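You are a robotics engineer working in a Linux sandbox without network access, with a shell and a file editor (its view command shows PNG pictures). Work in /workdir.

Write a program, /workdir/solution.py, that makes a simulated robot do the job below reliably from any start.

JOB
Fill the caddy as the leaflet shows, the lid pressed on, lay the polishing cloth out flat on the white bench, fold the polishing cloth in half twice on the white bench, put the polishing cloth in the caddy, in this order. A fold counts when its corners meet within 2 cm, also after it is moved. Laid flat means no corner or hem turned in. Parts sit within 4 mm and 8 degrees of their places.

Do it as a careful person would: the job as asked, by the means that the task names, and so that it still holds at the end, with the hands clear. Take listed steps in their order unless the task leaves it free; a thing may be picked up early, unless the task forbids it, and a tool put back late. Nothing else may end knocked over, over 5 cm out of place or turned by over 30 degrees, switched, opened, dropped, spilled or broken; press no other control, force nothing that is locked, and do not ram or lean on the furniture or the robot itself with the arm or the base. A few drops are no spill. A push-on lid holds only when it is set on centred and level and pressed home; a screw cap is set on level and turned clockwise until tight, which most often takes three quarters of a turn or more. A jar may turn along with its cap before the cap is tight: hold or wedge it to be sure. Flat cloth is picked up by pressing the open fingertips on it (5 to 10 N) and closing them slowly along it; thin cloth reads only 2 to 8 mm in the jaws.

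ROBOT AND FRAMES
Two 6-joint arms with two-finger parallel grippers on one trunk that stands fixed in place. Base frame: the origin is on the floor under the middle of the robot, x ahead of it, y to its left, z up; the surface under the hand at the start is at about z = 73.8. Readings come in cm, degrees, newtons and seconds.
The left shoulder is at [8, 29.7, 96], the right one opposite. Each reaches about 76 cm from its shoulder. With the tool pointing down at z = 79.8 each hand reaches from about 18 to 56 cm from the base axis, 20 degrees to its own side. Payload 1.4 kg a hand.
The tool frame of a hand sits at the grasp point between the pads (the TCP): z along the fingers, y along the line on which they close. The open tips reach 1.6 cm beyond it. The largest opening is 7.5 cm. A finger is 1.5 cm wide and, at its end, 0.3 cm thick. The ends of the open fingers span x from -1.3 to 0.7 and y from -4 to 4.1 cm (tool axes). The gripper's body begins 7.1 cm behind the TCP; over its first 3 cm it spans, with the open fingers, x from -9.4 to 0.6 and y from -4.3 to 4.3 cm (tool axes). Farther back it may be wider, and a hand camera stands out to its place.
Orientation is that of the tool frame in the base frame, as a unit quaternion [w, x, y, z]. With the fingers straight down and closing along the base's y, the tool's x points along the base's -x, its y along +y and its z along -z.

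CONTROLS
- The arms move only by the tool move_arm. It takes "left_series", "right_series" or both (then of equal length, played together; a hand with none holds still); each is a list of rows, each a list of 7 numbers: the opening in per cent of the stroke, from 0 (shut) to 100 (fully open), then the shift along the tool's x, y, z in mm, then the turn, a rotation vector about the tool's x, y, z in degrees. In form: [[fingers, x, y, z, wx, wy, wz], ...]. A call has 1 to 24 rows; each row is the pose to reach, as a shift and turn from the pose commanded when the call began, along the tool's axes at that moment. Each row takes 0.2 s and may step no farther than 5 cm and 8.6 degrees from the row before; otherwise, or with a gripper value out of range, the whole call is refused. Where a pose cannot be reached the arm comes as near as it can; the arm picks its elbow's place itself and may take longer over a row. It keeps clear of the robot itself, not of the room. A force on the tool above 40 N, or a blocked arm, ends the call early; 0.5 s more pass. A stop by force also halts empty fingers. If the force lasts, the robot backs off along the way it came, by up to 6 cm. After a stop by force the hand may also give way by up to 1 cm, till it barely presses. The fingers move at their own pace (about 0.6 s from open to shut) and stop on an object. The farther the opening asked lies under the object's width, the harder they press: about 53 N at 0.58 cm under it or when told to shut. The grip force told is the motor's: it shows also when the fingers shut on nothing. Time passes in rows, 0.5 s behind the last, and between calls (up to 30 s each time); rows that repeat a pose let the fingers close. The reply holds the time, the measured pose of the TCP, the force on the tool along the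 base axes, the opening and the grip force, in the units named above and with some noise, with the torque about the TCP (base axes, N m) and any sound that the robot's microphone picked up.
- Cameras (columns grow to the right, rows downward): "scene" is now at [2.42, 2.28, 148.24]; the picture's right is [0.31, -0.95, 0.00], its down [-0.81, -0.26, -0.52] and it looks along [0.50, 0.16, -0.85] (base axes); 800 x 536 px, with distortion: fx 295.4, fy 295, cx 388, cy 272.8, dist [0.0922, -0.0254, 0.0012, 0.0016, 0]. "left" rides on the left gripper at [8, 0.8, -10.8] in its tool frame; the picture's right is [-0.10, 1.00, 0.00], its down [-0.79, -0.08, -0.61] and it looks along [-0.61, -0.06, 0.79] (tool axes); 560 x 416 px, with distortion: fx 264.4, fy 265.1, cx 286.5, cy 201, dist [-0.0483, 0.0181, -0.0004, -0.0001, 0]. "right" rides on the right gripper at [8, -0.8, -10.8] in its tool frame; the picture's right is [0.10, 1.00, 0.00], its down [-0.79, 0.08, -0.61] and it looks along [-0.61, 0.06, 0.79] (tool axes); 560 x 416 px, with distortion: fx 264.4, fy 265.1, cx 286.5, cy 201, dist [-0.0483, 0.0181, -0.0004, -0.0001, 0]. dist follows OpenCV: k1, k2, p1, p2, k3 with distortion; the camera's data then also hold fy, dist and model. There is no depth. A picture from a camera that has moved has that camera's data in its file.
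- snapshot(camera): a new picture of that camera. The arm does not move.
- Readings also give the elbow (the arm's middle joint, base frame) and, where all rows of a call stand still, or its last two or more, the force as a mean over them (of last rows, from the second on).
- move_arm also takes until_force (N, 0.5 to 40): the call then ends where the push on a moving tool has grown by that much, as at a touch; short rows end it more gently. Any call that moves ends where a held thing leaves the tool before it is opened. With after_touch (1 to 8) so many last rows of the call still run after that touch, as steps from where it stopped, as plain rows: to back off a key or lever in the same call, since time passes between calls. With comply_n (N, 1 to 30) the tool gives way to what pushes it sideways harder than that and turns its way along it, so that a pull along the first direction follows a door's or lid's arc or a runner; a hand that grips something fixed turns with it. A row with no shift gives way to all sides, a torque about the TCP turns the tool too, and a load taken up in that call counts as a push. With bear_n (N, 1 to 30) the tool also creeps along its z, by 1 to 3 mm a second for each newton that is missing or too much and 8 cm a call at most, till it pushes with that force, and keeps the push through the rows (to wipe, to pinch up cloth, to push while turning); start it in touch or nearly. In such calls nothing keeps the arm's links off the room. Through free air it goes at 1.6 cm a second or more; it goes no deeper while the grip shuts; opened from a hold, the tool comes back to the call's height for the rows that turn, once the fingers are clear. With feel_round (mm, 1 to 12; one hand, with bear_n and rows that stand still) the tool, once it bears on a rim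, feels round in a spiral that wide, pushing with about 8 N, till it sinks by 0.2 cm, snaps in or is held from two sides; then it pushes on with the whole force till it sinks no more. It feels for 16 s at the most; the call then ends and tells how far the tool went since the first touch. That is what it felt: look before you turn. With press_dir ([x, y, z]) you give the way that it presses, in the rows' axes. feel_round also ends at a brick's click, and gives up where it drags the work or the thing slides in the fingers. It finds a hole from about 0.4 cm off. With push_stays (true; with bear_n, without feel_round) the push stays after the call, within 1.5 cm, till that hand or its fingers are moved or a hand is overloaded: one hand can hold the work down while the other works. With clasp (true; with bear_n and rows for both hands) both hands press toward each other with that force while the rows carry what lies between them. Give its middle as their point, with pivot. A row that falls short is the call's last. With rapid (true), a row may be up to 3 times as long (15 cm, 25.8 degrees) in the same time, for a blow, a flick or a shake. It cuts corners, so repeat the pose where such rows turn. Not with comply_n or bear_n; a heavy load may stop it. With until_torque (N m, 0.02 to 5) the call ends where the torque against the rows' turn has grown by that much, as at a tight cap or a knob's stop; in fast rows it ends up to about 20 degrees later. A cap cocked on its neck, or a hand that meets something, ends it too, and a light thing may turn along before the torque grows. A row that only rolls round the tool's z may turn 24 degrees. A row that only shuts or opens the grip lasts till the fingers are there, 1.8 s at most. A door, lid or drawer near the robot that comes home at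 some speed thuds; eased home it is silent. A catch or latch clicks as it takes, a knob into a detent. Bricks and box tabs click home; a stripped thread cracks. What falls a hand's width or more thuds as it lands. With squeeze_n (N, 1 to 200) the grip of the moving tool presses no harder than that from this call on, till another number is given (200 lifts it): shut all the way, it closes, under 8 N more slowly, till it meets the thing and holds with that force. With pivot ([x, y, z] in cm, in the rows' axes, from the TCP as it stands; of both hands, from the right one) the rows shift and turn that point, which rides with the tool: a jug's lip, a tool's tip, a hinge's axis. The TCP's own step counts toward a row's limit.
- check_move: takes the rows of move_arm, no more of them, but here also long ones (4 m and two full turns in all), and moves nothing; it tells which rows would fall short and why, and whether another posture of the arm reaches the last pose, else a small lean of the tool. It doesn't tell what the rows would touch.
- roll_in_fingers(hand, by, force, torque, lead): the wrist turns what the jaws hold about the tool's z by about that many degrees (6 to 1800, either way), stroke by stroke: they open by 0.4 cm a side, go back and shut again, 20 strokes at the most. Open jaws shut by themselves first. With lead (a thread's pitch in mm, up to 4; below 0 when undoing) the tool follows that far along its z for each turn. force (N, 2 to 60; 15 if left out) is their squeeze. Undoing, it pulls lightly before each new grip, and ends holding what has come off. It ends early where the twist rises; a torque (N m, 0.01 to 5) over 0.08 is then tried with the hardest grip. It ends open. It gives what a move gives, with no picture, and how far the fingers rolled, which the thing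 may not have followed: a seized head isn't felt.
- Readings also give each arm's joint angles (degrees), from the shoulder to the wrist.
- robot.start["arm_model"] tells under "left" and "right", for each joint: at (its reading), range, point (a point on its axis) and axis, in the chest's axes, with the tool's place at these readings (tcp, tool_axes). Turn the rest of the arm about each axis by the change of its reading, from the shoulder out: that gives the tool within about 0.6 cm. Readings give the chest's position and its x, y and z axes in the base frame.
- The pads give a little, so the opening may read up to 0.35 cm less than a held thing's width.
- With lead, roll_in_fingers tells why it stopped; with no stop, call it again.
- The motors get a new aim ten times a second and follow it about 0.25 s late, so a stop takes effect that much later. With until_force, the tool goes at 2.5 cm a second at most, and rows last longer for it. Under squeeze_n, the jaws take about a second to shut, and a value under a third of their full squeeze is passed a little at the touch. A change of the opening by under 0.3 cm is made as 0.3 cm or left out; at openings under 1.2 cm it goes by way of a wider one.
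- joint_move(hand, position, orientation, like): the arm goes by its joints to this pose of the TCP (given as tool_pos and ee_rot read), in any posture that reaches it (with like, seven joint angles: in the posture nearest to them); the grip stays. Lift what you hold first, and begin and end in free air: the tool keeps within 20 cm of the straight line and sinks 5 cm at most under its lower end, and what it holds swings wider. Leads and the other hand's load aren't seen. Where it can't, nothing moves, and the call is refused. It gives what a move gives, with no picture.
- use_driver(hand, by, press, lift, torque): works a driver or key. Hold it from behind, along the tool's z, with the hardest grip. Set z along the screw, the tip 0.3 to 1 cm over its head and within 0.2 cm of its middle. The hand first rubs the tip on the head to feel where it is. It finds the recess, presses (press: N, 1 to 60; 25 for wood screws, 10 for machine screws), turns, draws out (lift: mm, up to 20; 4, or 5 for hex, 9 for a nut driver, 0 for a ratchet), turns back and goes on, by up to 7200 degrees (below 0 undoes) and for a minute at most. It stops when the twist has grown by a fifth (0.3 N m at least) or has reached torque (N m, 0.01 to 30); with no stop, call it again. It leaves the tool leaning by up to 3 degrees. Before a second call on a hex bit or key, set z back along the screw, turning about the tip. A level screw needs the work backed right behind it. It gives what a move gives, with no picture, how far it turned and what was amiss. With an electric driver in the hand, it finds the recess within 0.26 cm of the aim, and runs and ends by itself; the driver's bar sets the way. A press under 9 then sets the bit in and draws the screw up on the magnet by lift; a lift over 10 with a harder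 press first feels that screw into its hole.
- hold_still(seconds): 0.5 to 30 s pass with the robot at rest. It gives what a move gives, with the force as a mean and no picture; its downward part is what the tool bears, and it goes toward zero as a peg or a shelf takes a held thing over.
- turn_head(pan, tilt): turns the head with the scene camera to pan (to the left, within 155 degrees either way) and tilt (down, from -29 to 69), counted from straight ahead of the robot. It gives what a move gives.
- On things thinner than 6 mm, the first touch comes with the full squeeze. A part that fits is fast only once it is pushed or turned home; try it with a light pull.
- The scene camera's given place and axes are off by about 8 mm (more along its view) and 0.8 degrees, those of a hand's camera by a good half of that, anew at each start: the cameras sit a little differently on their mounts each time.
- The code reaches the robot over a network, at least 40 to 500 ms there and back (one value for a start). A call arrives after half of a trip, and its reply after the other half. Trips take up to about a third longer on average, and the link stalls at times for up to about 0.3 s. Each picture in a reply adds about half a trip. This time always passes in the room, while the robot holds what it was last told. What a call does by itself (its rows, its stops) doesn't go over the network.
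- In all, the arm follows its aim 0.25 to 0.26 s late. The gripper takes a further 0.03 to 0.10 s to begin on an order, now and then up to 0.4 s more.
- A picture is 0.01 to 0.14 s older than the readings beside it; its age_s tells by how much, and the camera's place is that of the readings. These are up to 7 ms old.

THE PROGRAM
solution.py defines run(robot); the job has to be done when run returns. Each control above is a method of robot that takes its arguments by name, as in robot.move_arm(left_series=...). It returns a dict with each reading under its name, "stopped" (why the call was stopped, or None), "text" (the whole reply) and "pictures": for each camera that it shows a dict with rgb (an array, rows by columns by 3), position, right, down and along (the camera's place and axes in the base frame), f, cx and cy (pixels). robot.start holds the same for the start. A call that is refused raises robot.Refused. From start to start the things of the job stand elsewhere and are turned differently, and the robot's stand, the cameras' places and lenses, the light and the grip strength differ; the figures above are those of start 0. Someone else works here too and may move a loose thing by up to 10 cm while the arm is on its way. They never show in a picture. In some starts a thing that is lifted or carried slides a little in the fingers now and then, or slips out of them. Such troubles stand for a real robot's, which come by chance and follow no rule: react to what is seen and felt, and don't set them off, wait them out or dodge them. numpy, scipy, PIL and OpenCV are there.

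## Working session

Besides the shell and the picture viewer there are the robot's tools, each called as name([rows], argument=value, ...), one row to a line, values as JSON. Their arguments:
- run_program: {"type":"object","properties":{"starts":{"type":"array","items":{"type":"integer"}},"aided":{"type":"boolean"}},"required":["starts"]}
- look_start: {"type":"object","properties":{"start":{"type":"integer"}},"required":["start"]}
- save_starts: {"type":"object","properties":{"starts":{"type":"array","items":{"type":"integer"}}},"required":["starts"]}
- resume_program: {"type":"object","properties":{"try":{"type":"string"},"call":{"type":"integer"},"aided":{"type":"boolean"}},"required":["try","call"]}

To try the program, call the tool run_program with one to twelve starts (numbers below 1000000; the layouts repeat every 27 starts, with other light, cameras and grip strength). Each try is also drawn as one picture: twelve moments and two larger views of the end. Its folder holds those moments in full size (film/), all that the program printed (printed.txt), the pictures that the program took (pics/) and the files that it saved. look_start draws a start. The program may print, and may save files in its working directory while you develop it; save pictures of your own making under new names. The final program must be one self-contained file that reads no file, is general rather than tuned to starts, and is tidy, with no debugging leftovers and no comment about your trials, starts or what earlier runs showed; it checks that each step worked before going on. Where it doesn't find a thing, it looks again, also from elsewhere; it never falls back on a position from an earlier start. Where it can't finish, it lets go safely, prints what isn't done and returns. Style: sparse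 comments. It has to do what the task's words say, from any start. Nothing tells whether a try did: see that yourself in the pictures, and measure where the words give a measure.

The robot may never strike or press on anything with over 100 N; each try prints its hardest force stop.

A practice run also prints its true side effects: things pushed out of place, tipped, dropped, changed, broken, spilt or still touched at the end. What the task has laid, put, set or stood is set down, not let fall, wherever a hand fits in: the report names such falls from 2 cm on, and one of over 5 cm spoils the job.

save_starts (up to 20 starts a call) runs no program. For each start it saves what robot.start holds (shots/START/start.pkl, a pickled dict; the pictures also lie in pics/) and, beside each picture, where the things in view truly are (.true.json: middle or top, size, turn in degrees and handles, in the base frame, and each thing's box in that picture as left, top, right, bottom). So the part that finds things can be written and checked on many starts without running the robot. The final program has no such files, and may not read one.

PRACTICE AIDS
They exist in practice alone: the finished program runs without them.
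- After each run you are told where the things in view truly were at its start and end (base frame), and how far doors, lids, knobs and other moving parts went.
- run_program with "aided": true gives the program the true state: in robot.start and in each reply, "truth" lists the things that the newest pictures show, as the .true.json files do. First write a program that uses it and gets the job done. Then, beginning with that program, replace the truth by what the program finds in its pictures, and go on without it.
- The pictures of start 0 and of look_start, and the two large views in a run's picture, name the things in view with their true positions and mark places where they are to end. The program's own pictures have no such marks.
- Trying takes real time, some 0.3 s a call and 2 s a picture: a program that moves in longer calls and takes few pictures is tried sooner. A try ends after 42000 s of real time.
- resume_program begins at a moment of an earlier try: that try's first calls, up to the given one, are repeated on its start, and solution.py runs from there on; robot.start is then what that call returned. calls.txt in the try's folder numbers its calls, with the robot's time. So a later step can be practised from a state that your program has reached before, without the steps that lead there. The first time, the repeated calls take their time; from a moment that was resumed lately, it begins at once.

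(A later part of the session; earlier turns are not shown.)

```bash
cd /workdir && cat dev/body.py dev/rig.py
```

```text
# ---------------------------------------------------------------- the robot's body

STROKE = 7.5
FINGER_OUTLINE = np.array([[0.77, 1.96, -4.86], [0.7, 0.67, -1.58], [0.64, 0.13, 1.55], [0.0, 0, 1.37],
                           [-0.65, 0, 1.26], [-2.12, 0, -0.54], [-4.02, 0, -3.57]])
FINGER_BODY = np.array([[x, y, z] for z, far, thick in (
    (1.4, -0.65, 0.3), (0.6, -1.25, 0.4), (-0.3, -2.0, 0.5), (-1.3, -2.6, 0.7), (-2.4, -3.3, 1.05),
    (-3.6, -4.05, 1.5), (-5.2, -5.1, 2.15), (-7.1, -6.2, 2.3))
    for x in np.linspace(0.72, far, 3 if z > -2 else 5) for y in (0, thick)])
FINGER_SLIDE = np.vstack([rectangle([-4.3, 0.3, z], [5.1, 2.2]) for z in (-6.8, -9.5)])
PALM = np.array([[x, y, z] for x in np.linspace(-9.4, 0.7, 6) for y in np.linspace(-4.3, 4.3, 5)
                 for z in (-6.9, -10.2) if z > -8 or abs(y) > 4])
SHELF = Box([23.5, 81, 4])
SHELF_AT = np.array([3.5, 0, 85.6])
BALL = unit([[a, b, c] for a in (-1, 0, 1) for b in (-1, 0, 1) for c in (-1, 0, 1) if a or b or c])


def both_fingers(points, gap):
    return [(points + [0, gap / 2, 0]) * [1, s, 1] for s in (1, -1)]


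def gripper_parts(gap):
    return both_fingers(FINGER_BODY, gap) + both_fingers(FINGER_SLIDE, gap) + [PALM]


def tip_drop(R, gap=0.0):
    """How far the lowest point of the fingers lies below the TCP."""
    return -(np.vstack(both_fingers(FINGER_OUTLINE[2:], gap)) @ R[2, :3]).min()


def limbs(hand, q):
    """Upper arm, elbow, forearm, wrist, motor, camera stalk and camera as (end, end, radius)."""
    T, (shoulder, elbow, fore, wrist) = chain(hand, q)
    bend = elbow + rot_z(q[0]) @ rot_y(q[1] + q[2] - 90) @ [5, 0, 5.5]
    motor, foot, lens = apply(T, [[-4.4, 0, -11], [-2, 0, -12.5], [8.6, 0.8 * SIDE[hand], -11.6]])
    return [(shoulder, elbow, 4.2), (elbow, bend, 5.4), (bend, fore, 4.6), (fore, wrist, 4.8),
            (wrist, motor, 3.4), (foot, lens, 0.8), (lens, lens, 1.6)]


def limb_balls(hand, q):
    a, b, radius = (np.array(v) for v in zip(*limbs(hand, q)))
    t = np.linspace(0, 1, 5)[:, None]
    return (a[:, None] + t * (b - a)[:, None]).reshape(-1, 3), np.repeat(radius, len(t))


class Trouble(Exception):
    pass


class Arms:
    """Drives the soft joints. Friction makes each trail its order by a slack, which is learnt on the way."""

    STIFFNESS = np.array([1.3, 1.25, 1.3, 0.37, 0.25, 0.25])

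    def __init__(self, robot):
        self.robot = robot
        self.q, self.heard = {}, []
        self.read(robot.start)
        self.order = dict(self.q)
        self.synced = dict.fromkeys(HANDS, False)
        self.way = {hand: np.zeros(6) for hand in HANDS}
        self.lag = {hand: np.c_[np.zeros(6), [0.26, 0.88, 0.56, 0.5, 0.48, 0.38]] for hand in HANDS}
        self.doubt = {hand: np.tile(np.diag([0.1, 0.02]), (6, 1, 1)) for hand in HANDS}
        self.grip = {hand: self.gap(hand) if self.state[hand + "_finger_force"] < 5 else 0.0 for hand in HANDS}

    def read(self, reply):
        if "left_tool_pos" in reply:
            self.state = reply
            for hand in HANDS:
                R = Rotation.from_quat(np.roll(reply[hand + "_ee_rot"], -1)).as_matrix()
                self.q[hand] = ik(hand, pose(R, reply[hand + "_tool_pos"]), False)
        if reply.get("heard"):
            self.heard.append(str(reply["heard"]))
        return reply

    def gap(self, hand):
        return self.state[hand + "_finger_gap"]

    def sync(self, hand):
        """Makes the commanded pose a known one; for a hand in free air."""
        if not self.synced[hand]:
            q = self.q[hand]
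            T = fk(hand, q)
            try:
                reply = self.robot.joint_move(hand=hand, position=T[:3, 3].tolist(),
                                              orientation=np.roll(Rotation.from_matrix(T[:3, :3]).as_quat(), 1).tolist())
            except self.robot.Refused:
                return
            self.read(reply)
            self.order[hand], self.way[hand], self.synced[hand] = q, np.zeros(6), not reply["stopped"]
            self.lag[hand][:, 0] = 0

    def play(self, orders, **options):
        """Plays each hand's (joint orders, opening) rows together. Gives why they ended early, if so."""
        rows = {hand: [(self.order[hand], self.grip[hand])] for hand in orders}
        for k in range(max(map(len, orders.values()))):
            goal = {hand: series[min(k, len(series) - 1)] for hand, series in orders.items()}
            steps = [untwist(inv(fk(hand, rows[hand][-1][0])) @ fk(hand, goal[hand][0])) for hand in orders]
            count = int(max(max(norm(d[:3]) / 4.5, norm(d[3:]) / 8.0) for d in steps)) + 1
            for hand, (q, grip) in goal.items():
                rows[hand] += [(between, grip) for between in np.linspace(rows[hand][-1][0], q, count + 1)[1:]]
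        scale = np.repeat([10, 1], 3)
        for first in range(1, max(map(len, rows.values())), 24):
            series = {}
            for hand in orders:
                back = inv(fk(hand, self.order[hand]))
                part = rows[hand][first:first + 24]
                series[hand + "_series"] = [
                    np.r_[np.clip(100 * grip / STROKE, 0, 100), untwist(back @ fk(hand, q)) * scale].tolist()
                    for q, grip in part]
                self.order[hand], self.grip[hand] = part[-1]
            reply = self.read(self.robot.move_arm(**series, **options))
            why = reply["stopped"] or next((f"short: {v}" for k, v in reply.items() if "out of reach" in k), None)
            if why:
                for hand in orders:
                    self.order[hand], self.way[hand], self.synced[hand] = self.q[hand], np.zeros(6), False
                return why
        return None

    def follow(self, paths, free=True, **options):
        """Makes the joints themselves follow the rows; learns from where they end up if the hand is free."""
        orders, moved, start = {}, {}, dict(self.q)
        for hand, path in paths.items():
            at, (sag, slack) = self.q[hand], self.lag[hand].T
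            orders[hand], moved[hand] = [], np.zeros(6, bool)
            for q, grip in path:
                going = np.abs(q - at) > 0.04
                self.way[hand] = np.where(going, np.sign(q - at), self.way[hand])
                at = np.where(going, q, at)
                moved[hand] |= going
                orders[hand].append((at + sag + self.way[hand] * slack * np.where(moved[hand], 1, 0.7), grip))
        why = self.play(orders, **options)
        for hand, path in paths.items() if free and not why else []:
            miss, P = path[-1][0] - self.q[hand], self.doubt[hand]
            drift = 0.012 + min(0.003 * norm(self.q[hand] - start[hand]), 0.08) if self.synced[hand] else 1.0
            P += np.array([0.3, 1, 1, 1, 0.4, 0.4])[:, None, None] * np.diag([drift, 0.0003])
            H = np.c_[np.ones(6), self.way[hand]] * moved[hand][:, None]
            spread = (P @ H[..., None])[..., 0]
            gain = spread / ((spread * H).sum(1, keepdims=True) + 0.04)
            self.lag[hand] += gain * miss[:, None]
            P -= gain[..., None] * spread[:, None]
        dbg("follow", self, paths, why)
        return why

    def pushing(self, hand, q, force):
        """The orders with which the tool, held at q, pushes with this force."""
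        torque = np.degrees(jacobian(hand, q)[:3].T) @ force / 100
        sag, slack = self.lag[hand].T
        return q + sag + torque / self.STIFFNESS + slack * np.clip(torque / self.STIFFNESS, -1, 1) * 0.6


# ---------------------------------------------------------------- looking and moving

class Rig(Arms):
    """The arms and cameras in the room; poses here are true ones, as far as the pictures tell."""

    def __init__(self, robot):
        super().__init__(robot)
        views = {hand: View(robot.snapshot(camera=hand)["pictures"][hand]) for hand in HANDS}
        self.world = World({hand: inv(fk(hand, self.q[hand])) @ views[hand].told for hand in HANDS})
        self.world.q = self.q
        self.white = {}
        self.heap = np.zeros((0, 3))
        self.fingers_seen = {}
        for hand, view in views.items():
            view.hand, view.q = hand, self.q[hand]
            self.fingers_seen[hand] = self.gap(hand) > 7 and self.world.observe_fingers(view, self.gap(hand)) > 0.7

    @property
    def bench(self):
        return self.world.place("bench")

    def tool(self, hand):
        return self.world.tool(hand, self.q[hand])

    def solve(self, hand, T, strict=True):
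        q = ik(hand, T, strict)
        if q is None:
            return None
        q = q - self.world.joint_error(hand, q)
        if strict and ((q < JOINT_MIN) | (q > JOINT_MAX)).any():
            return None
        return np.clip(q, JOINT_MIN, JOINT_MAX)

    def look(self, hand=None):
        camera = hand or "scene"
        view = View(self.robot.snapshot(camera=camera)["pictures"][camera])
        view.hand = hand
        if hand:
            view.q = self.q[hand]
            self.world.arm_moved(hand, view.q)
            if not self.fingers_seen[hand] and self.gap(hand) > 4 and not self.world.riders(hand):
                self.fingers_seen[hand] = self.world.observe_fingers(view, self.gap(hand)) > 0.7
        view.T = self.world.camera(view)
        back = inv(view.T)
        hidden = view.hull(apply(back, SHELF.corners + SHELF_AT), 3) & (hand is None)
        for other in HANDS:
            for points in gripper_parts(self.gap(other)):
                hidden |= view.hull(apply(back @ self.tool(other), points), 4)
            q = self.q[other] + self.world.joint_error(other, self.q[other])
            for a, b, radius in limbs(other, q) if other != hand else []:
                hidden |= view.hull(apply(back, np.vstack([a + BALL * (radius + 0.7), b + BALL * (radius + 0.7)])), 3)
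        view.clear = ~hidden
        if "bench" in self.world.slot:
            self.balance(view)
        dbg("look", self, view)
        return view

    def balance(self, view):
        white, weight = bench_white(view, self.bench, ~self.cover(view, "bench"))
        total, sum_ = self.white.get(view.hand, (1e-3, 1e-3 * np.percentile(view.smooth, 70, axis=(0, 1))))
        self.white[view.hand] = total, sum_ = total + weight, sum_ + weight * white
        view.white = sum_ / total

    def cover(self, view, name):
        """The pixels in which other things stand before this one."""
        def far(thing):
            return norm(self.world.place(thing)[:2, 3] - view.T[:2, 3])

        mask = np.zeros_like(view.clear)
        for other, on in self.world.on.items():
            if other in (name, "leaflet", self.world.on.get(name)) or self.world.on.get(name) in HANDS:
                continue
            if name in ("bench", "caddy") or on in HANDS or far(other) < far(name) - 1:
                mask |= view.hull(apply(inv(view.T) @ self.world.place(other), SHAPES[other].corners), 2)
        return mask

    def observe(self, view, name, need=0.5, commit=True):
        clear = view.clear
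        edge_maps(view)
        view.clear = clear & ~self.cover(view, name)
        support = self.world.observe(view, name, need, commit)
        dbg("observe", self, view, name, support)
        view.clear = clear
        return support

    def in_sight(self, view, name):
        px = view.project(apply(self.world.place(name), np.vstack([P for _, P, _ in SHAPES[name].skin()])))
        return (view.shows(px) * (sample(np.float32(self.cover(view, name)), px) < 0.5)).mean()

    def distance(self, points, skip=(), low=0.0):
        """From points to the walls and to whatever stands on the bench."""
        local = apply(inv(self.bench), points)
        room = np.minimum(BENCH_HALF[0] - local[..., 0], BENCH_HALF[1] - local[..., 1]) - 1.5
        beside = local[..., 1] + BENCH_HALF[1]
        room = np.minimum(room, np.maximum(beside + 1, local[..., 2] - 4))
        room = np.minimum(room, np.maximum(beside + 12, local[..., 2] - 19))
        for name in self.world.on:
            if name in skip or self.world.on[name] in HANDS:
                continue
            local = apply(inv(self.world.place(name)), points)
            if name == "leaflet":
                top = LEAFLET_FACE[2]
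                before = local @ unit([-top[2], 0, top[0]])
                room = np.minimum(room, np.max([before, np.abs(local[..., 1]) - top[1], local[..., 2] - top[2]], 0) - 1)
            else:
                local[..., 2] += low * (name == "caddy")
                near = (local[..., 2] ** 2 < 400) & (norm(local[..., :2]) < SHAPES[name].radius + 8)
                room[near] = np.minimum(room[near], SHAPES[name].distance(local[near]))
        if len(self.heap) and "cloth" not in skip:
            room = np.minimum(room, spatial.cKDTree(self.heap).query(points, distance_upper_bound=11)[0] - 2.5)
        return np.minimum(room, 8)

    def room(self, hand, qs, gap, load=None, skip=(), partner=None):
        """The least free space round the arm and its load, for each set of joint readings."""
        qs = [q + self.world.joint_error(hand, q) for q in qs]
        local = np.vstack(gripper_parts(gap))
        grounded = local[:, 2] > -2
        if load is not None:
            local, grounded = np.vstack([local, load]), np.r_[grounded, np.ones(len(load), bool)]
        balls = [limb_balls(hand, q) for q in qs]
        points = np.array([np.vstack([b, apply(fk(hand, q), local)]) for q, (b, _) in zip(qs, balls)])
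        radii = np.r_[balls[0][1], np.zeros(len(local))]
        low = 1.3 * np.r_[0 * balls[0][1], grounded]
        room = (np.minimum(self.distance(points, skip, low), points[..., 2] - self.world.level + low) - radii).min(1)
        outer, size = points[:, 15:], radii[15:]
        own = np.minimum(SHELF.distance(outer - SHELF_AT), norm(outer - arm_root(hand) + UP * 2) - 6) - size - 1.5
        room = np.minimum(room, own.min(1))
        room = np.minimum(room, (norm(points[..., :2] - [-2, 0]) - radii).min(1) - 6)
        other = OTHER[hand]
        if other not in skip:
            for k, q in enumerate([self.q[other]] * len(qs) if partner is None else partner):
                centres, sizes = limb_balls(other, q)
                jaws = apply(fk(other, q), np.vstack(gripper_parts(self.gap(other)))[::3])
                apart = spatial.distance.cdist(points[k], np.vstack([centres, jaws])) - np.r_[sizes, np.ones(len(jaws))]
                room[k] = min(room[k], (apart.min(1) - radii).min() - 1)
        return room

    def load(self, hand):
        for name in self.world.riders(hand):
            return apply(inv(self.tool(hand)) @ self.world.place(name), SHAPES[name].corners)
        return None

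    def line(self, hand, goal, step=2.0, start=None, ease=True):
        """Joint readings along a straight way."""
        start = self.tool(hand) if start is None else start
        d = untwist(inv(start) @ goal)
        length = max(norm(d[:3]) / step, norm(d[3:]) / (2.2 * step), 0.01)
        t = np.linspace(0, 1, int(np.ceil(length)) + 1)[1:]
        if ease:
            t = np.r_[t[:-1], 1 - 0.25 * t[0], 1]
        return [self.solve(hand, blend(start, goal, k), False) for k in t]

    def go(self, hand, qs, grip=None, **options):
        grip = self.grip[hand] if grip is None else grip
        return self.follow({hand: [(q, grip) for q in qs]}, **options)

    def glide(self, hand, goal, step=1.5, grip=None, **options):
        return self.go(hand, self.line(hand, goal, step), grip, **options)

    def jaws(self, hand, grip, rows=2, **options):
        return self.play({hand: [(self.order[hand], grip)] * rows}, **options)

    def route(self, hand, goal, gap, load=None, skip=()):
        """A way by the joints to the goal, as low as it can be with room to spare."""
        ends = [self.q[hand], goal]
        poses = [self.world.tool(hand, q) for q in ends]
        tight = self.room(hand, ends, gap, load, skip)
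        best = (-np.inf, None)
        for height, draw_in in ((0, 0), (8, 0), (12, 0), (16, 0), (20, 0), (25, 0), (25, 0.3), (34, 0.3)):
            sides = []
            for q, T in zip(ends, poses):
                up = shifted(T, UP * max(0, self.world.level + height - T[2, 3]))
                sides.append([q] + self.line(hand, up, 1.5, T, False))
            a, b = sides[0][-1], sides[1][-1]
            t = np.linspace(0, 1, int(np.abs(b - a).max() / 2) + 2)[1:-1, None]
            middle = a + t * (b - a) + np.sin(np.pi * t) * draw_in * np.array([0, -110, 60, 0, 0, 0])
            way = np.clip(np.vstack([sides[0], middle, sides[1][::-1]]), JOINT_MIN, JOINT_MAX)
            tips = np.array([fk(hand, q)[:3, 3] for q in way])
            allowed = np.min([tight[k] + 0.15 * norm(tips - tips[-k]) - 0.3 for k in (0, 1)], 0)
            spare = (self.room(hand, way, gap, load, skip) - np.minimum(allowed, 1.8)).min()
            if spare > best[0]:
                best = (spare, way)
            if spare > 0:
                break
        dbg("route", self, hand, height, best[0], tight)
        if best[0] < -1.6:
            raise Trouble(f"the {hand} arm has no free way")
        return thinned(hand, best[1])

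    def travel(self, hand, goal, grip=None, load=None, skip=()):
        """Takes a hand to a pose, or to joint readings, round whatever is in its way."""
        goal = goal if goal.ndim == 1 else self.solve(hand, goal, False)
        load = self.load(hand) if load is None else load
        for _ in range(4):
            why = self.go(hand, self.route(hand, goal, max(self.gap(hand), grip or 0), load, skip), grip)
            if not why and not self.synced[hand] and self.room(hand, [self.q[hand]], self.gap(hand), load)[0] > 1.5:
                self.sync(hand)
            if not why or not why.startswith("short"):
                return why
            # Held off by the robot's own body: lifting the wrist frees the camera.
            self.go(hand, [np.clip(self.q[hand] - [0, 0, 0, 24, 0, 0], JOINT_MIN - 2, JOINT_MAX)])
        return why

    def hides(self, hand, q, watch):
        """The share of the watched points that the arm hides from the head."""
        eye = np.array([2.0, 0.0, 148.0])
        centres, radii = limb_balls(hand, q)
        centres = np.vstack([centres, apply(fk(hand, q), [[-3, 0, -6], [0, 0, -1]])]) - eye
        aside = norm(np.cross(unit(watch - eye)[:, None], centres)) - np.r_[radii, 7, 5]
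        return (aside.min(1) < 2.5).mean()

    def park(self, hands=HANDS, watch=None):
        """Draws arms back to where they hide least of the bench, or of the watched points."""
        if watch is None:
            watch = plane_grid(self.bench @ pose(p=[-13, 0, 0]), (20, 45), 5).reshape(-1, 3)
        for hand in hands:
            qs = [np.array([heading(self.bench[:3, 0]) + SIDE[hand] * turn, *bend, 0, 0])
                  for turn in (-25, -10, 5, 25, 50) for bend in ((-48, 100, 80), (-45, 130, 50), (15, 85, 55))]
            qs = [q for q in qs if abs(q[0]) < JOINT_MAX[0]]
            room = self.room(hand, qs, STROKE, skip=[OTHER[hand]])
            cost = [20 * self.hides(hand, q, watch) + max(0, 5 - free) + 0.004 * np.abs(q - self.q[hand]).max()
                    + 0.5 * (q[1] > 0) for q, free in zip(qs, room)]
            goal = qs[np.argmin(cost)]
            if np.abs(goal - self.q[hand]).max() > 5:
                self.travel(hand, goal)


def thinned(hand, way):
    """As few of the joint readings as make rows of a good length, with a soft end."""
    kept, last = [], fk(hand, way[0])
    for q, following in zip(way[1:], way[2:]):
        d = untwist(inv(last) @ fk(hand, following))
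        if norm(d[:3]) > 3.8 or norm(d[3:]) > 7.5:
            kept.append(q)
            last = fk(hand, q)
    before = kept[-1] if kept else way[0]
    return kept + [0.25 * before + 0.75 * way[-1], way[-1]]
```

```bash
cd /workdir && cat dev/world.py dev/find.py
```

```text
# ---------------------------------------------------------------- the things of the job

CADDY_TOP, CADDY_FLOOR = 3.0, 0.6
POCKET_ROW = 10.8
POCKET = {"tin": -7.2, "brush": -2.0, "flask": 2.5, "cork": 7.91}
TRAY_MIDDLE, TRAY_HALF = np.array([0.0, -4.0, CADDY_FLOOR]), 10.0
BENCH_HALF = np.array([34.8, 48.2])
LEAFLET_FACE = np.array([[0, -21, 0.2], [14.3, -21, 26.5], [14.3, 21, 26.5], [0, 21, 0.2]])
PARTS = ("tin", "lid", "brush", "flask", "cork")
SHAPES = {
    "bench": Wire([stroke(rectangle([0, 0, 0], BENCH_HALF), 1.0, True),
                   stroke(rectangle([0, 0, -3], BENCH_HALF)[[0, 3]], 2.0)]),
    "leaflet": Wire([stroke(LEAFLET_FACE, 1.0, True)]),
    "caddy": Box([21.4, 29.4, CADDY_TOP], "wood", 0.8, [
        ring([POCKET["tin"], POCKET_ROW, CADDY_TOP], 2.8, 48),
        ring([POCKET["brush"], POCKET_ROW, CADDY_TOP], 0.99, 28),
        ring([POCKET["flask"], POCKET_ROW, CADDY_TOP], 1.7, 36),
        stroke(rectangle([POCKET["cork"], POCKET_ROW, CADDY_TOP], [1.95, 2.65]), 0.4, True),
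        stroke(rectangle([0, TRAY_MIDDLE[1], CADDY_TOP], [TRAY_HALF] * 2), 1.0, True)]),
    "stand": Box([5.0, 5.0, 2.4], "olive", top=[ring([0, 0, 2.4], 1.05, 16)]),
    "tin": Lathe([(2.68, 0), (2.7, 0.45), (2.7, 3.1), (2.68, 4.32)], [1, 2, 3], "- green - yellow"),
    "lid": Lathe([(2.94, 0), (2.94, 0.95), (2.84, 1.08)], [0, 2], "green - green"),
    "brush": Lathe([(0.85, 0), (0.85, 4.4), (1.02, 5.8), (1.12, 5.85), (1.16, 7.9), (1.5, 10.7), (1.0, 11)],
                   [0, 2], "red red - - bristle - bristle"),
    "flask": Lathe([(1.55, 0), (1.57, 2.5), (1.57, 5.1), (1.55, 5.7), (0.95, 6.9), (1.0, 6.95), (1.0, 8.3)],
                   [0, 1, 2, 6], "brown pale - brown - black black"),
    "cork": Box([3.5, 4.9, 4.75], "wood"),
}


class World:
    """Kalman filter over the cameras' and joints' errors and the places of the things."""

    PLAY = np.array([0.14, 0.14, 0.2, 0.25, 0.2, 0.2])

    def __init__(self, mounts):
        self.mounts = mounts
        self.x, self.P, self.slot = np.zeros(0), np.zeros((0, 0)), {}
        self.rest, self.on, self.q = {}, {}, {}
        self.seen_from = {hand: np.zeros(6) for hand in HANDS}
        self.reset("head", np.zeros(6), [0.5, 0.5, 0.8, 0.55, 0.55, 0.55])
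        for hand in HANDS:
            self.reset((hand, "joints"), np.zeros(6), [0.9, 1.3, 1.6, 2.8, 2.2, 2.6])
            self.reset((hand, "play"), np.zeros(6), self.PLAY)
            self.reset((hand, "mount"), np.zeros(6), [0.3, 0.3, 0.5, 0.3, 0.3, 0.3])

    def reset(self, key, value, spread):
        if key not in self.slot:
            self.slot[key] = slice(len(self.x), len(self.x) + len(value))
            self.x, self.P = np.pad(self.x, (0, len(value))), np.pad(self.P, (0, len(value)))
        s = self.slot[key]
        self.x[s], self.P[s], self.P[:, s] = value, 0, 0
        self.loosen(key, spread)

    def loosen(self, key, spread):
        s = self.slot[key]
        self.P[s, s] += np.diag(np.square(spread))

    def put(self, name, T, spread=(0.6, 0.6, 0, 0, 0, 5), on=None):
        """Notes a thing at T; it rests on the bench, or goes with another thing or a hand."""
        self.on[name] = on
        self.rest[name] = inv(self.carrier(on, self.x)) @ T
        self.reset(name, np.zeros(6), spread)

    def forget(self, name):
        self.rest.pop(name, None)
        self.on.pop(name, None)

    def riders(self, carrier):
        return [name for name, on in self.on.items() if on == carrier]

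    @property
    def level(self):
        return self.x[self.slot["bench"]][3]

    def carrier(self, on, x):
        if on in HANDS:
            return self.tool(on, self.q[on], x)
        return self.place(on, x) if on else pose(p=UP * x[self.slot["bench"]][3])

    def place(self, name, x=None):
        x = self.x if x is None else x
        a = x[self.slot[name]]
        if name == "bench":
            return pose(rot_z(a[2]), a[[0, 1, 3]])
        rest = self.rest[name]
        return self.carrier(self.on[name], x) @ pose(rot_vec(a[3:]) @ rest[:3, :3], rest[:3, 3] + a[:3])

    def mount(self, hand, x=None):
        return self.mounts[hand] @ twist((self.x if x is None else x)[self.slot[hand, "mount"]])

    def kinship(self, hand, q):
        return np.exp(-(norm(q - self.seen_from[hand]) / 45) ** 2)

    def joint_error(self, hand, q, x=None):
        x = self.x if x is None else x
        return x[self.slot[hand, "joints"]] + self.kinship(hand, q) * x[self.slot[hand, "play"]]

    def tool(self, hand, q, x=None):
        return fk(hand, q + self.joint_error(hand, q, x))

    def arm_moved(self, hand, q):
        keep = self.kinship(hand, q) * (0.85 if norm(q - self.seen_from[hand]) > 0.3 else 1)
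        s = self.slot[hand, "play"]
        self.x[s] *= keep
        self.P[s] *= keep
        self.P[:, s] *= keep
        self.loosen((hand, "play"), self.PLAY * np.sqrt(1 - keep ** 2))
        self.seen_from[hand] = q

    def camera(self, view, x=None):
        x = self.x if x is None else x
        if view.hand is None:
            return view.told @ twist(x[self.slot["head"]])
        return self.tool(view.hand, view.q, x) @ self.mount(view.hand, x)

    def keys_of(self, view):
        return ["head"] if view.hand is None else [(view.hand, k) for k in ("joints", "play", "mount")]

    def slope(self, measure, keys):
        H = np.zeros((len(measure(self.x)), len(self.x)))
        here = measure(self.x)
        for i in np.concatenate([np.arange(len(self.x))[self.slot[k]] for k in keys]):
            x = self.x.copy()
            x[i] += 0.01
            H[:, i] = (measure(x) - here) / 0.01
        return H

    def learn(self, miss, keys, noise):
        """Corrects the state so that miss(x) comes near zero; refuses what is too unlikely."""
        H = self.slope(miss, keys)
        S = H @ self.P @ H.T + np.diag(np.square(noise))
        r = miss(self.x)
        if r @ np.linalg.solve(S, r) > 20:
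            return False
        gain = self.P @ H.T @ np.linalg.inv(S)
        self.x, self.P = self.x - gain @ r, self.P - gain @ S @ gain.T
        return True

    def match(self, view, shape, relative, keys, need, noise, commit=True):
        """Fits the shape, seen at relative(x), and learns from it. Gives the share of edges found."""
        T0 = relative(self.x)
        back = inv(T0)
        H = self.slope(lambda x: untwist(back @ relative(x)), keys)
        L = np.linalg.cholesky(H @ self.P @ H.T + np.diag(np.square(noise)))
        fit = locate(view, shape, lambda y: T0 @ twist(L @ y), 6)
        if fit is None or fit.x @ fit.x > 36:
            return 0.0
        if commit and fit.support[0] >= need:
            gain = np.linalg.solve(L, H @ self.P).T
            self.x = self.x + gain @ fit.x
            self.P = self.P - gain @ (np.eye(6) - np.linalg.inv(np.eye(6) + fit.information / 3)) @ gain.T
            view.T = self.camera(view)
        return fit.support[0]

    def observe(self, view, name, need=0.5, commit=True):
        far = norm(self.place(name)[:3, 3] - view.T[:3, 3])
        on = self.on.get(name)
        lean = {"bench": 0.1, "caddy": 0.12, "leaflet": 1.5}.get(name, 0.2 if on else 0.6)
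        noise = [0.02 + (0.006 if name == "leaflet" else 0.0012) * far] * 3 + [lean] * 3
        shape = Sunk(SHAPES[name], CADDY_TOP - CADDY_FLOOR) if on == "caddy" and name in POCKET else SHAPES[name]
        keys = self.keys_of(view) + ["bench", name] + ["caddy"] * (on == "caddy")
        return self.match(view, shape, lambda x: inv(self.camera(view, x)) @ self.place(name, x),
                          keys, need, noise, commit)

    def observe_all(self, view):
        """Learns the camera's pose from all that stands on the bench together."""
        names = [name for name in self.on if self.on[name] not in HANDS and name != "leaflet"]
        back = inv(self.place("bench"))
        group = Group([(SHAPES[name], back @ self.place(name)) for name in names + ["bench"]])
        return self.match(view, group, lambda x: inv(self.camera(view, x)) @ self.place("bench", x),
                          self.keys_of(view) + ["bench"], 0.25, [0.35] * 3 + [0.4] * 3)

    def observe_fingers(self, view, gap):
        shape = Wire([stroke(P, 0.3) for P in both_fingers(FINGER_OUTLINE, gap)])
        return self.match(view, shape, lambda x: inv(self.mount(view.hand, x)), [(view.hand, "mount")],
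                          0.7, [0.04] * 3 + [0.3] * 3)


# ---------------------------------------------------------------- finding things

def ramp(v, a, b):
    return np.clip((v - a) / (b - a), 0, 1)


def plane_grid(T, half, cell):
    a, b = (np.arange(-h, h + 1e-6, cell) for h in half)
    return apply(T, np.stack([*np.meshgrid(a, b, indexing="ij"), np.zeros((len(a), len(b)))], -1))


def find_bench(view, level):
    """The place (x, y, yaw) of a bright rectangle of the bench's size."""
    bright = np.log(view.smooth.min(2) + 10)
    ahead = heading(view.T[:3, 2])
    deep, wide = np.round(BENCH_HALF).astype(int)
    px = view.project(plane_grid(pose(rot_z(ahead), toward(ahead) * 52 + UP * level), (16, 40), 1.0))
    white = np.percentile(sample(bright, px)[view.shows(px)], 75)
    best = (-np.inf, None)
    for yaw in ahead + np.arange(-36, 37, 1.5):
        grid = plane_grid(pose(rot_z(yaw), toward(ahead) * 62 + UP * level), (80, 95), 1.0)
        px = view.project(grid)
        seen = ndimage.binary_erosion(view.shows(px), iterations=2) * (90 / norm(grid - view.T[:3, 3])) ** 2
        flat = np.minimum(sample(bright, px) - white, 0)
        pale = (2 * ramp(flat, -1.0, -0.2) - 1) * seen
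        score = 2 * ndimage.uniform_filter(pale, (2 * deep, 2 * wide), mode="constant")
        for axis, (half, other) in enumerate(((deep, wide), (wide, deep))):
            rise = np.clip(np.roll(flat, -2, axis) - np.roll(flat, 2, axis), -0.9, 0.9) * seen
            rise = ndimage.uniform_filter1d(rise, 2 * other, 1 - axis, mode="constant")
            rise = ndimage.uniform_filter1d(rise, 3, axis)
            score = score + np.roll(rise, half, axis) - np.roll(rise, -half, axis)
        score, grid = score[deep:-deep, wide:-wide], grid[deep:-deep, wide:-wide]
        at = np.unravel_index(np.argmax(score), score.shape)
        if score[at] > best[0]:
            best = (score[at], [*grid[at][:2], yaw])
    return best[1]


def bench_white(view, bench, bare):
    """The bare bench's colour in a picture, and how much of it shows."""
    px = view.project(plane_grid(bench @ pose(p=[-12, 0, 0]), (21, 45), 1.5)).reshape(-1, 2)
    colours = sample(view.smooth, px)[view.shows(px) & (sample(np.float32(bare), px) > 0.9)]
    colours = colours[colours.min(1) > 0.62 * colours.max(1)]
    if len(colours) < 40:
        return np.zeros(3), 0.0
    least = colours.min(1)
    low, high = np.percentile(least, [55, 90])
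    return colours[(least >= low) & (least <= high)].mean(0), (len(colours) / 1000) ** 2


def colour_maps(view):
    """How much each pixel looks like each colour, judged against the bench's white."""
    if not hasattr(view, "colours"):
        r, g, b = cv2.split(np.log((view.smooth + 6) / (view.white + 6).astype(np.float32)))
        red, gold, light = r - g, g - b, np.maximum(r, g)
        warm = red + gold
        view.colours = {
            "green": ramp(red, -0.06, -0.17),
            "yellow": ramp(gold - red, 0.15, 0.3) * ramp(red, -0.08, 0) * ramp(light, -0.9, -0.5),
            "cloth": ramp(gold - 1.2 * red, 0.15, 0.45) * ramp(red, -0.06, 0.02),
            "red": ramp(red - 0.8 * gold, 0.06, 0.2),
            "brown": ramp(red, 0.03, 0.13) * ramp(light, -0.35, -0.6),
            "black": ramp(light, -0.15, -0.55) * ramp(np.abs(warm), 0.35, 0.2),
            "wood": ramp(red, 0.03, 0.1) * ramp(warm, 0.12, 0.27) * ramp(gold - 1.5 * red, 0.3, 0.15),
            "olive": ramp(warm, 0.08, 0.2) * ramp(red, -0.02, 0.04) * ramp(light, -0.1, -0.3),
            "pale": ramp(light, -0.95, -0.45) * ramp(np.abs(red), 0.16, 0.08),
            "bristle": ramp(light, -0.5, -0.2) * ramp(np.abs(warm - 0.16), 0.25, 0.08),
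        }
    return view.colours


def resting(name, fallen):
    """The poses in which a thing may rest over the origin."""
    shape = SHAPES[name]
    if not fallen:
        return [pose(rot_z(a)) for a in ([0] if isinstance(shape, Lathe) else range(0, 180, 6 if name == "caddy" else 20))]
    if isinstance(shape, Box):
        sides = [(rot_y(90), shape.half[0]), (rot_x(90), shape.half[1])]
    else:
        (foot, _), (belly, z) = shape.profile[0], shape.profile[np.argmax(shape.profile[:, 0])]
        rise = (belly - foot) / z if z > 1 else 0.0
        sides = [(rot_y(90 - np.degrees(rise)), foot + rise * shape.height / 2)]
    return [pose(rot_z(a) @ R, UP * z) @ pose(p=-UP * shape.height / 2)
            for R, z in sides for a in range(0, 360 // len(sides), 15)]


def likely_places(view, name, bench, fallen=False, count=4):
    """Poses at which the picture has a thing's colours, with other colours round them."""
    shape, maps = SHAPES[name], colour_maps(view)
    cell = 1.5 if name == "caddy" else 0.8 if fallen or isinstance(shape, Box) else 0.5
    grid = plane_grid(bench @ pose(p=[-7, 0, 0]), BENCH_HALF - [7, 0], cell)
    main = max(shape.skin(), key=lambda band: band[0] not in ("pale", "bristle"))[0]
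    px = view.project(grid + UP * min(shape.height / 4, 1.0))
    apart = cv2.distanceTransform(np.uint8(cv2.blur(maps[main] * view.clear, (3, 3)) < 0.5), cv2.DIST_L2, 3)
    near = sample(apart, px) < max(shape.radius, shape.height / 2) * view.focal[0] / norm(grid - view.T[:3, 3])
    spots = grid[near & (np.abs(px - view.centre) < 1.1 * view.centre).all(-1)]
    found = []
    for rest in resting(name, fallen) if len(spots) else []:
        shares, sights = [], []
        for colour, P, N in shape.skin():
            P = spots[:, None] + apply(rest, P)
            px = view.project(P)
            facing = ramp((unit(view.T[:3, 3] - P) * (N @ rest[:3, :3].T)).sum(-1), 0.1, 0.5)
            weight = facing * view.shows(px)
            shares.append(((sample(maps[colour], px) * weight).sum(1) + 0.3) / (weight.sum(1) + 0.5))
            sights.append([weight.sum(1), facing.sum(1)])
        seen, whole = np.sum(sights, 0)
        px = view.project(spots[:, None] + apply(rest, shape.corners))
        ways = ring([0, 0, 0], 1, 12)[0][:, :2]
        outer = np.take_along_axis(px, np.argmax(px @ ways.T, 1)[..., None], 1)
        margin = (0.7 + 0.08 * shape.radius) * view.focal[0] / norm(spots - view.T[:3, 3])
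        outer = outer + ways * margin[:, None, None]
        outer = np.concatenate([outer, (outer + np.roll(outer, 1, 1)) / 2], 1)
        spill = (sample(maps[main], outer) * view.shows(outer)).mean(1)
        score = np.prod(shares, 0) ** (1 / len(shares)) * (1 - spill) * ramp(seen / (whole + 1e-6), 0.2, 0.7)
        found += [(score[k], shifted(rest, spots[k]), spots[k]) for k in np.argsort(-score)[:400] if score[k] > 0.3]
    best = []
    for entry in sorted(found, key=lambda e: -e[0]):
        if len(best) < count and all(norm(entry[2] - other[2]) > max(shape.radius, 2.0) for other in best):
            best.append(entry)
    return [entry[:2] for entry in best]


def find_thing(view, name, bench, taken=(), fallen=False):
    """The best pose of a thing on the bench by colours and edges, away from taken spots, and its score."""
    shape, back = SHAPES[name], inv(view.T)
    spread = np.array([1.2, 1.2, 4.0] if name == "caddy" else [0.5, 0.5, 14.0])
    best = (0.0, None)
    for colour, T in likely_places(view, name, bench, fallen, 2 if name == "caddy" else 4):
        middle = apply(T, UP * shape.height / 2)
        if any(SHAPES[other].distance(apply(inv(at), middle)) < 0 for other, at in taken):
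            continue
        for turn in {"caddy": (0, 180), "cork": (0, 45, 90, 135), "stand": (0, 30, 60)}.get(name, (0,)):
            def place(y):
                dx, dy, spin = y[:3] * spread
                moved = middle + [dx, dy, 0] + unit(middle - view.T[:3, 3]) * 0.7 * y[3]
                return pose(rot_z(turn + spin), moved) @ shifted(T, -middle)

            fit = locate(view, shape, lambda y: back @ place(y), 4)
            if fit is not None and fit.support[0] * colour ** 0.5 > best[0]:
                best = (fit.support[0] * colour ** 0.5, place(fit.x * [1, 1, 1, 0]))
    return best


def find_leaflet(view, bench):
    P, D = SHAPES["leaflet"].edges(None)
    spots = plane_grid(bench @ pose(p=[12, 0, 0]), (11, 28), 0.8).reshape(-1, 3)
    maps, best = edge_maps(view), (0.0, None)
    for turn in range(-24, 25, 3):
        R = bench[:3, :3] @ rot_z(turn)
        px = view.project(spots[:, None] + P @ R.T)
        along = view.project(spots[:, None] + (P + 0.1 * D) @ R.T) - px
        kind = np.round(np.arctan2(along[..., 0], -along[..., 1]) / (np.pi / 8)).astype(int) % 8
        c = np.clip(np.round(px).astype(int), 0, [view.width - 1, view.height - 1])
        score = maps[kind, c[..., 1], c[..., 0]].mean(1)
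        if score.max() > best[0]:
            best = (score.max(), pose(R, spots[np.argmax(score)]))
    return best


def cloth_mask(view, bare=True):
    """The largest yellow patch."""
    mask = np.uint8((cv2.blur(colour_maps(view)["cloth"], (3, 3)) > 0.5) & bare)
    count, labels, stats, _ = cv2.connectedComponentsWithStats(mask)
    return labels == 1 + np.argmax(stats[1:, cv2.CC_STAT_AREA]) if count > 1 else mask > 0


def heap_points(view, bench, bare):
    """Points in the crumpled cloth, to keep clear of."""
    grid = plane_grid(bench @ pose(p=UP * 2), BENCH_HALF, 1.5).reshape(-1, 3)
    mask = ndimage.binary_erosion(cloth_mask(view, bare), iterations=3)
    return grid[sample(np.float32(mask), view.project(grid)) > 0.5]
```

```bash
cd /workdir && cat dev/debug.py dev/lib.py dev/x0.py dev/x1.py dev/mkstate.py dev/p1.py dev/build.py dev/sh.py dev/lg; head -c 600 dev/state.py; ls runs
```

```text
import time as _time, pickle as _pickle, os as _os, traceback as _tb
np.set_printoptions(precision=2, suppress=True, linewidth=200)
_N = {'tin':'beeswax tin','lid':'tin lid','brush':'round wax brush','flask':'small oil flask','cork':'cork block','stand':'brush stand','caddy':'caddy','cloth':'polishing cloth'}
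class _D:
    log = None; calls = 0; truth = {}; clock = 0; replies = []; last = {}; notes = []
class Spy:
    def __init__(self, robot):
        self.r = robot; self.start = robot.start; self.Refused = robot.Refused; self.note(robot.start, 'start', {})
    def note(self, r, name, k):
        t = r.get('truth')
        for x in ((t['things'] if isinstance(t, dict) else t) if t else []):
            _D.truth[x['name'] + ('_top' if 'top' in x else '')] = x
        _D.clock = r.get('clock', _D.clock); _D.last = r
        slim = {a: b for a, b in r.items() if a not in ('pictures', 'text')}
        slim['pictures'] = {c: {a: b for a, b in p.items() if a != 'rgb'} for c, p in r.get('pictures', {}).items()}
        _D.replies.append((name, k, slim))
        odd = {a: b for a, b in slim.items() if b and not a.startswith(('left_', 'right_', 'chest', 'head', 'clock', 'truth', 'pictures', 'arm_model')) and 'joints allow' not in a and 'stops so far' not in a}
        if odd: say('  !', name, odd)
    def __getattr__(self, name):
        def f(**k):
            r = getattr(self.r, name)(**k); _D.calls += 1; self.note(r, name, k); return r
        return f
def say(*a):
    if _D.log is None: _D.log = open('log.txt', 'w')
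    print('%d %.0fs' % (_D.calls, _D.clock), *[('%.2f' % x if isinstance(x, float) else x) for x in a], file=_D.log, flush=True)
def _err(rig, name):
    t = _D.truth.get(_N.get(name))
    if t is None or name not in rig.world.on: return ''
    return 'err %s' % (apply(rig.world.place(name), UP * SHAPES[name].height / 2) - t['centre'])
def dbg(kind, rig, *a):
    if kind == 'follow':
        paths, why = a
        say('    follow', *['%s n%d %s' % (h[0], len(p), rig.q[h] - p[-1][0]) for h, p in paths.items()], why or '')
    elif kind == 'look':
        a[0].n = _D.calls
        _D.replies[-1][2]['view'] = dict(T=a[0].T, white=getattr(a[0], 'white', None), q=dict(rig.q), bench=rig.bench if 'bench' in rig.world.slot else None, tools={h: rig.tool(h) for h in HANDS}, gaps={h: rig.gap(h) for h in HANDS}, clear=np.packbits(a[0].clear), things={n: rig.world.place(n) for n in rig.world.on})
    elif kind == 'observe':
        view, name, support = a
        say('   obs', view.hand, name, float(support), _err(rig, name))
        if support < 0.62:
            im = view.rgb.copy(); im[~view.clear] //= 2
            for p in np.round(edge_pixels(view, SHAPES[name], inv(view.T) @ rig.world.place(name))[1]).astype(int): im[p[1]:p[1] + 2, p[0]:p[0] + 2] = (255, 0, 255)
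            cv2.imwrite('o%03d_%s.jpg' % (view.n, name), im[:, :, ::-1])
    elif kind == 'track': say('  track', a[0].hand, a[1], float(a[2]), a[3] is not None and a[3][:3, 3], a[3] is not None and a[3][2, 2] < .9 and 'LYING')
    elif kind == 'route': say('   route', a[0], a[1], float(a[2]), a[3])
    elif kind == 'plan':
        b = a[1]; say('PLAN', a[0], float(b[0]), *((b[1], b[2].tilt, b[2].azimuth, b[3], b[4] is not None and b[4][:3, 3]) if len(b) > 2 else a[2:]))
    elif kind == 'at': say('  at', a[1], (rig.tool(a[0]) - a[2])[:3, 3], rig.state[a[0] + '_wrist_force'])
    elif kind == 'align': say('  align', *a)
    elif kind == 'say': say('  ', a[1], rig.tool(a[0])[:3, 3], rig.gap(a[0]), rig.state[a[0] + '_wrist_force'])
    elif kind == 'slip': say('SLIP', a[0]); _D.notes.append('%d:%s' % (_D.calls, a[0]))
    elif kind == 'stage':
        say('STAGE', *a); _D.notes.append('%s@%d' % (a[0], _D.calls))
        _pickle.dump({k: v.__dict__ if k == 'world' else v for k, v in rig.__dict__.items() if k not in ('robot', 'state')}, open('state_%s.pkl' % a[0], 'wb'))
    elif kind == 'image': cv2.imwrite('c%03d_%s.jpg' % (_D.calls, a[0]), a[1][:, :, ::-1])
    elif 'dbg_' + kind in globals(): globals()['dbg_' + kind](rig, *a)
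    else: say(kind, *a)
_run = run
def run(robot):
    t = _time.time()
    try:
        _run(Spy(robot))
    except Exception:
        say(_tb.format_exc()); print(_tb.format_exc().splitlines()[-1])
    print(' '.join(_D.notes)[-400:], 'real %.0fs' % (_time.time() - t))
    _pickle.dump(_D.replies, open('replies.pkl', 'wb'))
import sys,time,os; sys.path.insert(0,'/workdir/dev')
from util import *
from truth import things
MODS=[m for m in ('kin','view','shapes','body','world','find','rig','parts','outline','cloth','job') if os.path.exists(f'/workdir/dev/{m}.py')]
def dbg(*a,**k): pass
for m in MODS: exec(compile(open(f'/workdir/dev/{m}.py').read(),f'/workdir/dev/{m}.py','exec'))
NAMES={'tin':'beeswax tin','lid':'tin lid','brush':'round wax brush','flask':'small oil flask','cork':'cork block','stand':'brush stand','caddy':'caddy'}
def joints(st,h):
    a=st[h+'_joint angles'];s=SIDE[h]
    return np.array([-s*a[0],a[1],a[3],a[4],s*(a[5]-90),-s*a[6]])
def mask_robot(v,st):
    B=inv(v.T);m=v.hull(apply(B,SHELF.corners+SHELF_AT),3)
    for h in HANDS:
        q=joints(st,h)
        for a,b,r in limbs(h,q): m|=v.hull(apply(B,np.vstack([a+BALL*(r+.7),b+BALL*(r+.7)])),3)
        for P in gripper_parts(7.5): m|=v.hull(apply(B@fk(h,q),P),5)
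    v.clear=~m
def draw(v,shape,T,im,c=(255,0,255)):
    _,px,_=edge_pixels(v,shape,T)
    for p in np.round(px).astype(int): im[p[1],p[0]]=c
def run_dir(n,s): return glob.glob(f'/workdir/runs/{int(n):03d}_start{s}*')[0]
_R={}
def replies(d):
    if d not in _R: _R[d]=pickle.load(open(d+'/replies.pkl','rb'))
    return _R[d]
def looks(d): return [k for k,r in enumerate(replies(d)) if r[0]=='snapshot']
def get_view(d,n):
    name,k,r=replies(d)[n];cam=k['camera'];p=dict(r['pictures'][cam])
    F=[f for f in sorted(glob.glob(d+'/pics/*.png'),key=lambda f:int(os.path.basename(f).split('_')[0])) if not os.path.basename(f).startswith('000')]
    L=looks(d);p['rgb']=cv2.imread(F[L.index(n)-len(L)])[:,:,::-1].copy()
    v=View(p);v.hand=None if cam=='scene' else cam;i=v.info=r.get('view');v.n=n
    if i:
        v.T=i['T'];v.white=i['white'];v.clear=np.unpackbits(i['clear'])[:v.height*v.width].reshape(v.height,v.width)>0
    t=r.get('truth');v.truth={x['name']+('_top' if 'top' in x else ''):x for x in ((t['things'] if isinstance(t,dict) else t) if t else [])}
    return v


class X(Packer):
    def tips_at(self, point, R):
        tips = FINGER_OUTLINE[2:5] * [1, 0, 1] @ R.T
        w = np.exp(-(tips[:, 2] - tips[:, 2].min()) / 0.25)
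        return pose(R, point - np.r_[(w @ tips / w.sum())[:2], tips[:, 2].min()])
    def touch(self, goals, force):
        self.follow({h: [(q, self.grip[h]) for q in self.line(h, shifted(T, UP * 0.8), 1.5)] for h, T in goals.items()}, free=False)
        self.follow({h: [(q, self.grip[h]) for q in self.line(h, shifted(T, UP * 0.0), 0.5)] for h, T in goals.items()}, free=False)
        at = {h: self.solve(h, T, False) for h, T in goals.items()}
        for k in range(3):
            self.play({h: [(self.pushing(h, at[h], -UP * force), self.grip[h])] * 2 for h in goals})
            sunk = {h: self.world.tool(h, at[h])[2, 3] - self.tool(h)[2, 3] for h in goals}
            for h, T in goals.items(): dbg("at", self, h, "touch", T)
            if max(sunk.values()) < 0.2: break
            at = {h: self.solve(h, shifted(T, UP * (self.tool(h)[2, 3] - T[2, 3])), False) for h, T in goals.items()}
    def pinch(self, goals, opening, force=7, squeeze=7):
        for h, T in goals.items(): self.travel(h, shifted(T, UP * 6), opening)
        self.touch(goals, force)
        for h in goals: self.look(h)
        self.play({h: [(self.order[h], 0.0)] * 2 for h in goals}, squeeze_n=squeeze)
        for h in goals: dbg("say", self, h, "shut")
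        self.play({h: [(self.order[h], 0.0)] * 2 for h in goals}, squeeze_n=200)
        for h in goals: dbg("say", self, h, "shut"); self.look(h)
    def carry(self, goals, step=2.0):
        n = max(len(self.line(h, T, step, ease=False)) for h, T in goals.items())
        return self.follow({h: [(self.solve(h, blend(self.tool(h), T, t), False), self.grip[h]) for t in np.linspace(0, 1, n + 1)[1:]] for h, T in goals.items()}, free=False)
    def true(self):
        self.look(); c = _D.truth['polishing cloth']; P = np.array(c['own_corners'])
        say('CLOTH', c['lies_open'], (P - UP * self.world.level).round(1).tolist(), norm(P - np.roll(P, -1, 0)), c['top_z'] - self.world.level)
        return P + self.bias(), np.array(c['centre']) + self.bias()
    def bias(self):
        return apply(self.world.place('caddy'), UP * 1.5) - _D.truth['caddy']['centre']
    def B(self, depth, left, z=0):
        return apply(self.bench, [depth - BENCH_HALF[0], BENCH_HALF[1] - left, z])
def run(robot):
    r = restore(X, robot); r.heap = r.heap[:0]
    P, c = r.true(); z = r.world.level; h = 'left'
    r.peer(h, c, 24); r.look(h)
    p = P[3] + unit(c - P[3]) * 2.5; p[2] = z
    az = heading(c - P[3])
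    T = r.tips_at(p, tool_axes(az, -10))
    r.pinch({h: T}, 3.0)
    r.carry({h: shifted(T, UP * 6)}); r.look(h); dbg("say", r, h, "up")
    r.carry({h: pose(tool_axes(-25, 45), r.B(16, 20, 46))})
    r.travel('right', pose(tool_axes(60, 25), r.B(10, 52, 24)))
    r.look('right'); r.true()
    r.park(['right'])
    r.carry({h: pose(tool_axes(-10, 45), r.B(17, 10, 42))})
    r.carry({h: pose(tool_axes(-45, 25), r.B(17, 46, 6))})
    r.carry({h: pose(tool_axes(-45, 25), r.B(17, 53, 3))})
    r.jaws(h, 4.0); r.carry({h: shifted(r.tool(h), UP * 8)})
    r.park(); P, c = r.true()
    r.peer(h, c, 28); r.look(h); r.park()
    dbg("stage", r, "a")
import sys,pickle,base64,zlib,glob,numpy as np
# mkstate run:start:stage ...  -> dev/state.py
S=[]
for a in sys.argv[1:]:
    n,s,st=a.split(':');d=glob.glob(f'/workdir/runs/{int(n):03d}_start{s}*')[0]
    S.append(pickle.load(open(f'{d}/state_{st}.pkl','rb')))
open('/workdir/dev/state.py','w').write('''

import pickle, base64, zlib
_STATES = %r
def restore(cls, robot):
    rig = cls.__new__(cls); Arms.__init__(rig, robot); q = dict(rig.q)
    s = min(pickle.loads(zlib.decompress(base64.b64decode(_STATES))), key=lambda s: sum(norm(s['q'][h] - q[h]) for h in HANDS))
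    w = World.__new__(World); w.__dict__.update(s.pop('world')); rig.__dict__.update(s); rig.world = w; rig.q = w.q = q
    return rig
''' % base64.b64encode(zlib.compress(pickle.dumps(S))))


def run(robot):
    rig = Packer(robot)
    rig.find_room()
    for hand in HANDS:
        rig.calibrate(hand)
    for name in PARTS:
        rig.fit(name)
        dbg("stage", rig, name)
    rig.park()
    rig.look()
    dbg("stage", rig, "filled")
import sys,re,os
mods=['kin','view','shapes','body','world','find','rig','parts']+[m for m in ('outline','cloth') if os.path.exists(f'/workdir/dev/{m}.py')]
final=sys.argv[1]=='final'
src=''.join(open(f'/workdir/dev/{m}.py').read() for m in mods+(['job'] if final else sys.argv[1:]+['debug']))
if final: src=re.sub(r'(?m)^ *dbg\(.*\n','',src)
compile(src,'solution.py','exec')
open('/workdir/solution.py','w').write(src);print(src.count('\n'),'lines')
from lib import *
# sh.py cols scale run:start:call,call ...
ims=[]
for a in sys.argv[3:]:
    n,s,c=a.split(':');d=run_dir(n,s)
    for k in c.split(','):
        if '-' in k:
            lo,hi=map(int,k.split('-'));ks=[x for x in looks(d) if lo<=x<=hi]
        elif k.isdigit(): ks=[int(k)]
        else:
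            ims+=[label(cv2.imread(f)[:,:,::-1],os.path.basename(f)[:-4]) for f in sorted(glob.glob(f'{d}/{k}*.jpg'))];continue
        for x in ks:
            im=get_view(d,x).rgb
            if im.shape[1]==800: im=im[20:436,120:680]
            ims.append(label(im,f'{s}:{x}'))
montage(ims,int(sys.argv[1]),scale=float(sys.argv[2]))
#!/bin/bash
# lg run start from to [exclude]
d=$(ls -d /workdir/runs/$(printf %03d $1)_start$2* | head -1)
awk -v a=$3 -v b=$4 '$1+0>=a&&$1+0<=b' $d/log.txt | grep -v "${5:-zzzz}" | cut -c1-${6:-130} | tr -s ' '


import pickle, base64, zlib
_STATES = b'eJyUvHc8V/3/P24re69kb5JN5DxtsndC9szeJKuyR0iFZEWSTYrKeRpNlTIqElllJjOb3/V+X4fre/t8v77f3/X64zq3K49zPDzP/Txe9+f9cX+caIIbYiQ4//2czxKIyBJIwfXL+s+BwNPZJTArhcE7yMs3TNTW0cffWdQryDPQ3d7f3z4sK4XM1t/Z0cc7INA/yDEw63pWCuF/I7NSiL2d/g65nqWDE5uliuuQFZ9lnCWgg6tDFJvldiSF0CkwzNf5P6fguchlJSb8/VP8FNzTWfr6+tp7f33++x8dnMAsh0RVsZjXgVIf+MlbY2+dmBII1Wp1mFHzE+Y7p6RG0Sj1cMZESX+vJOWMGW7rnbGXMYtmOEpZf52WQujv7uoWmOVG7EbynyzcyP7XHOj+uuoVmlJvEwGDVs01pTOb/JqtpIItJZo2dkq+Mn9UrKa1lDwqbw7MzI4BydY67fBPvfA/Vw1KIXRztvd3yjqflUIQ4G3vm2WfQujj7+Ts/58lcyM4/Lfx4m6hHySYW0vTfFhZo7Ra1W/OPvbiOKekLbiK58003_start0
005_start0
005_start1
005_start3
005_start5
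006_start3
007_start17
007_start18
007_start23
007_start26
008_start26
009_start3
009_start6
010_start3
010_start6
010_start7
011_start3
011_start6
011_start7
012_start3
```

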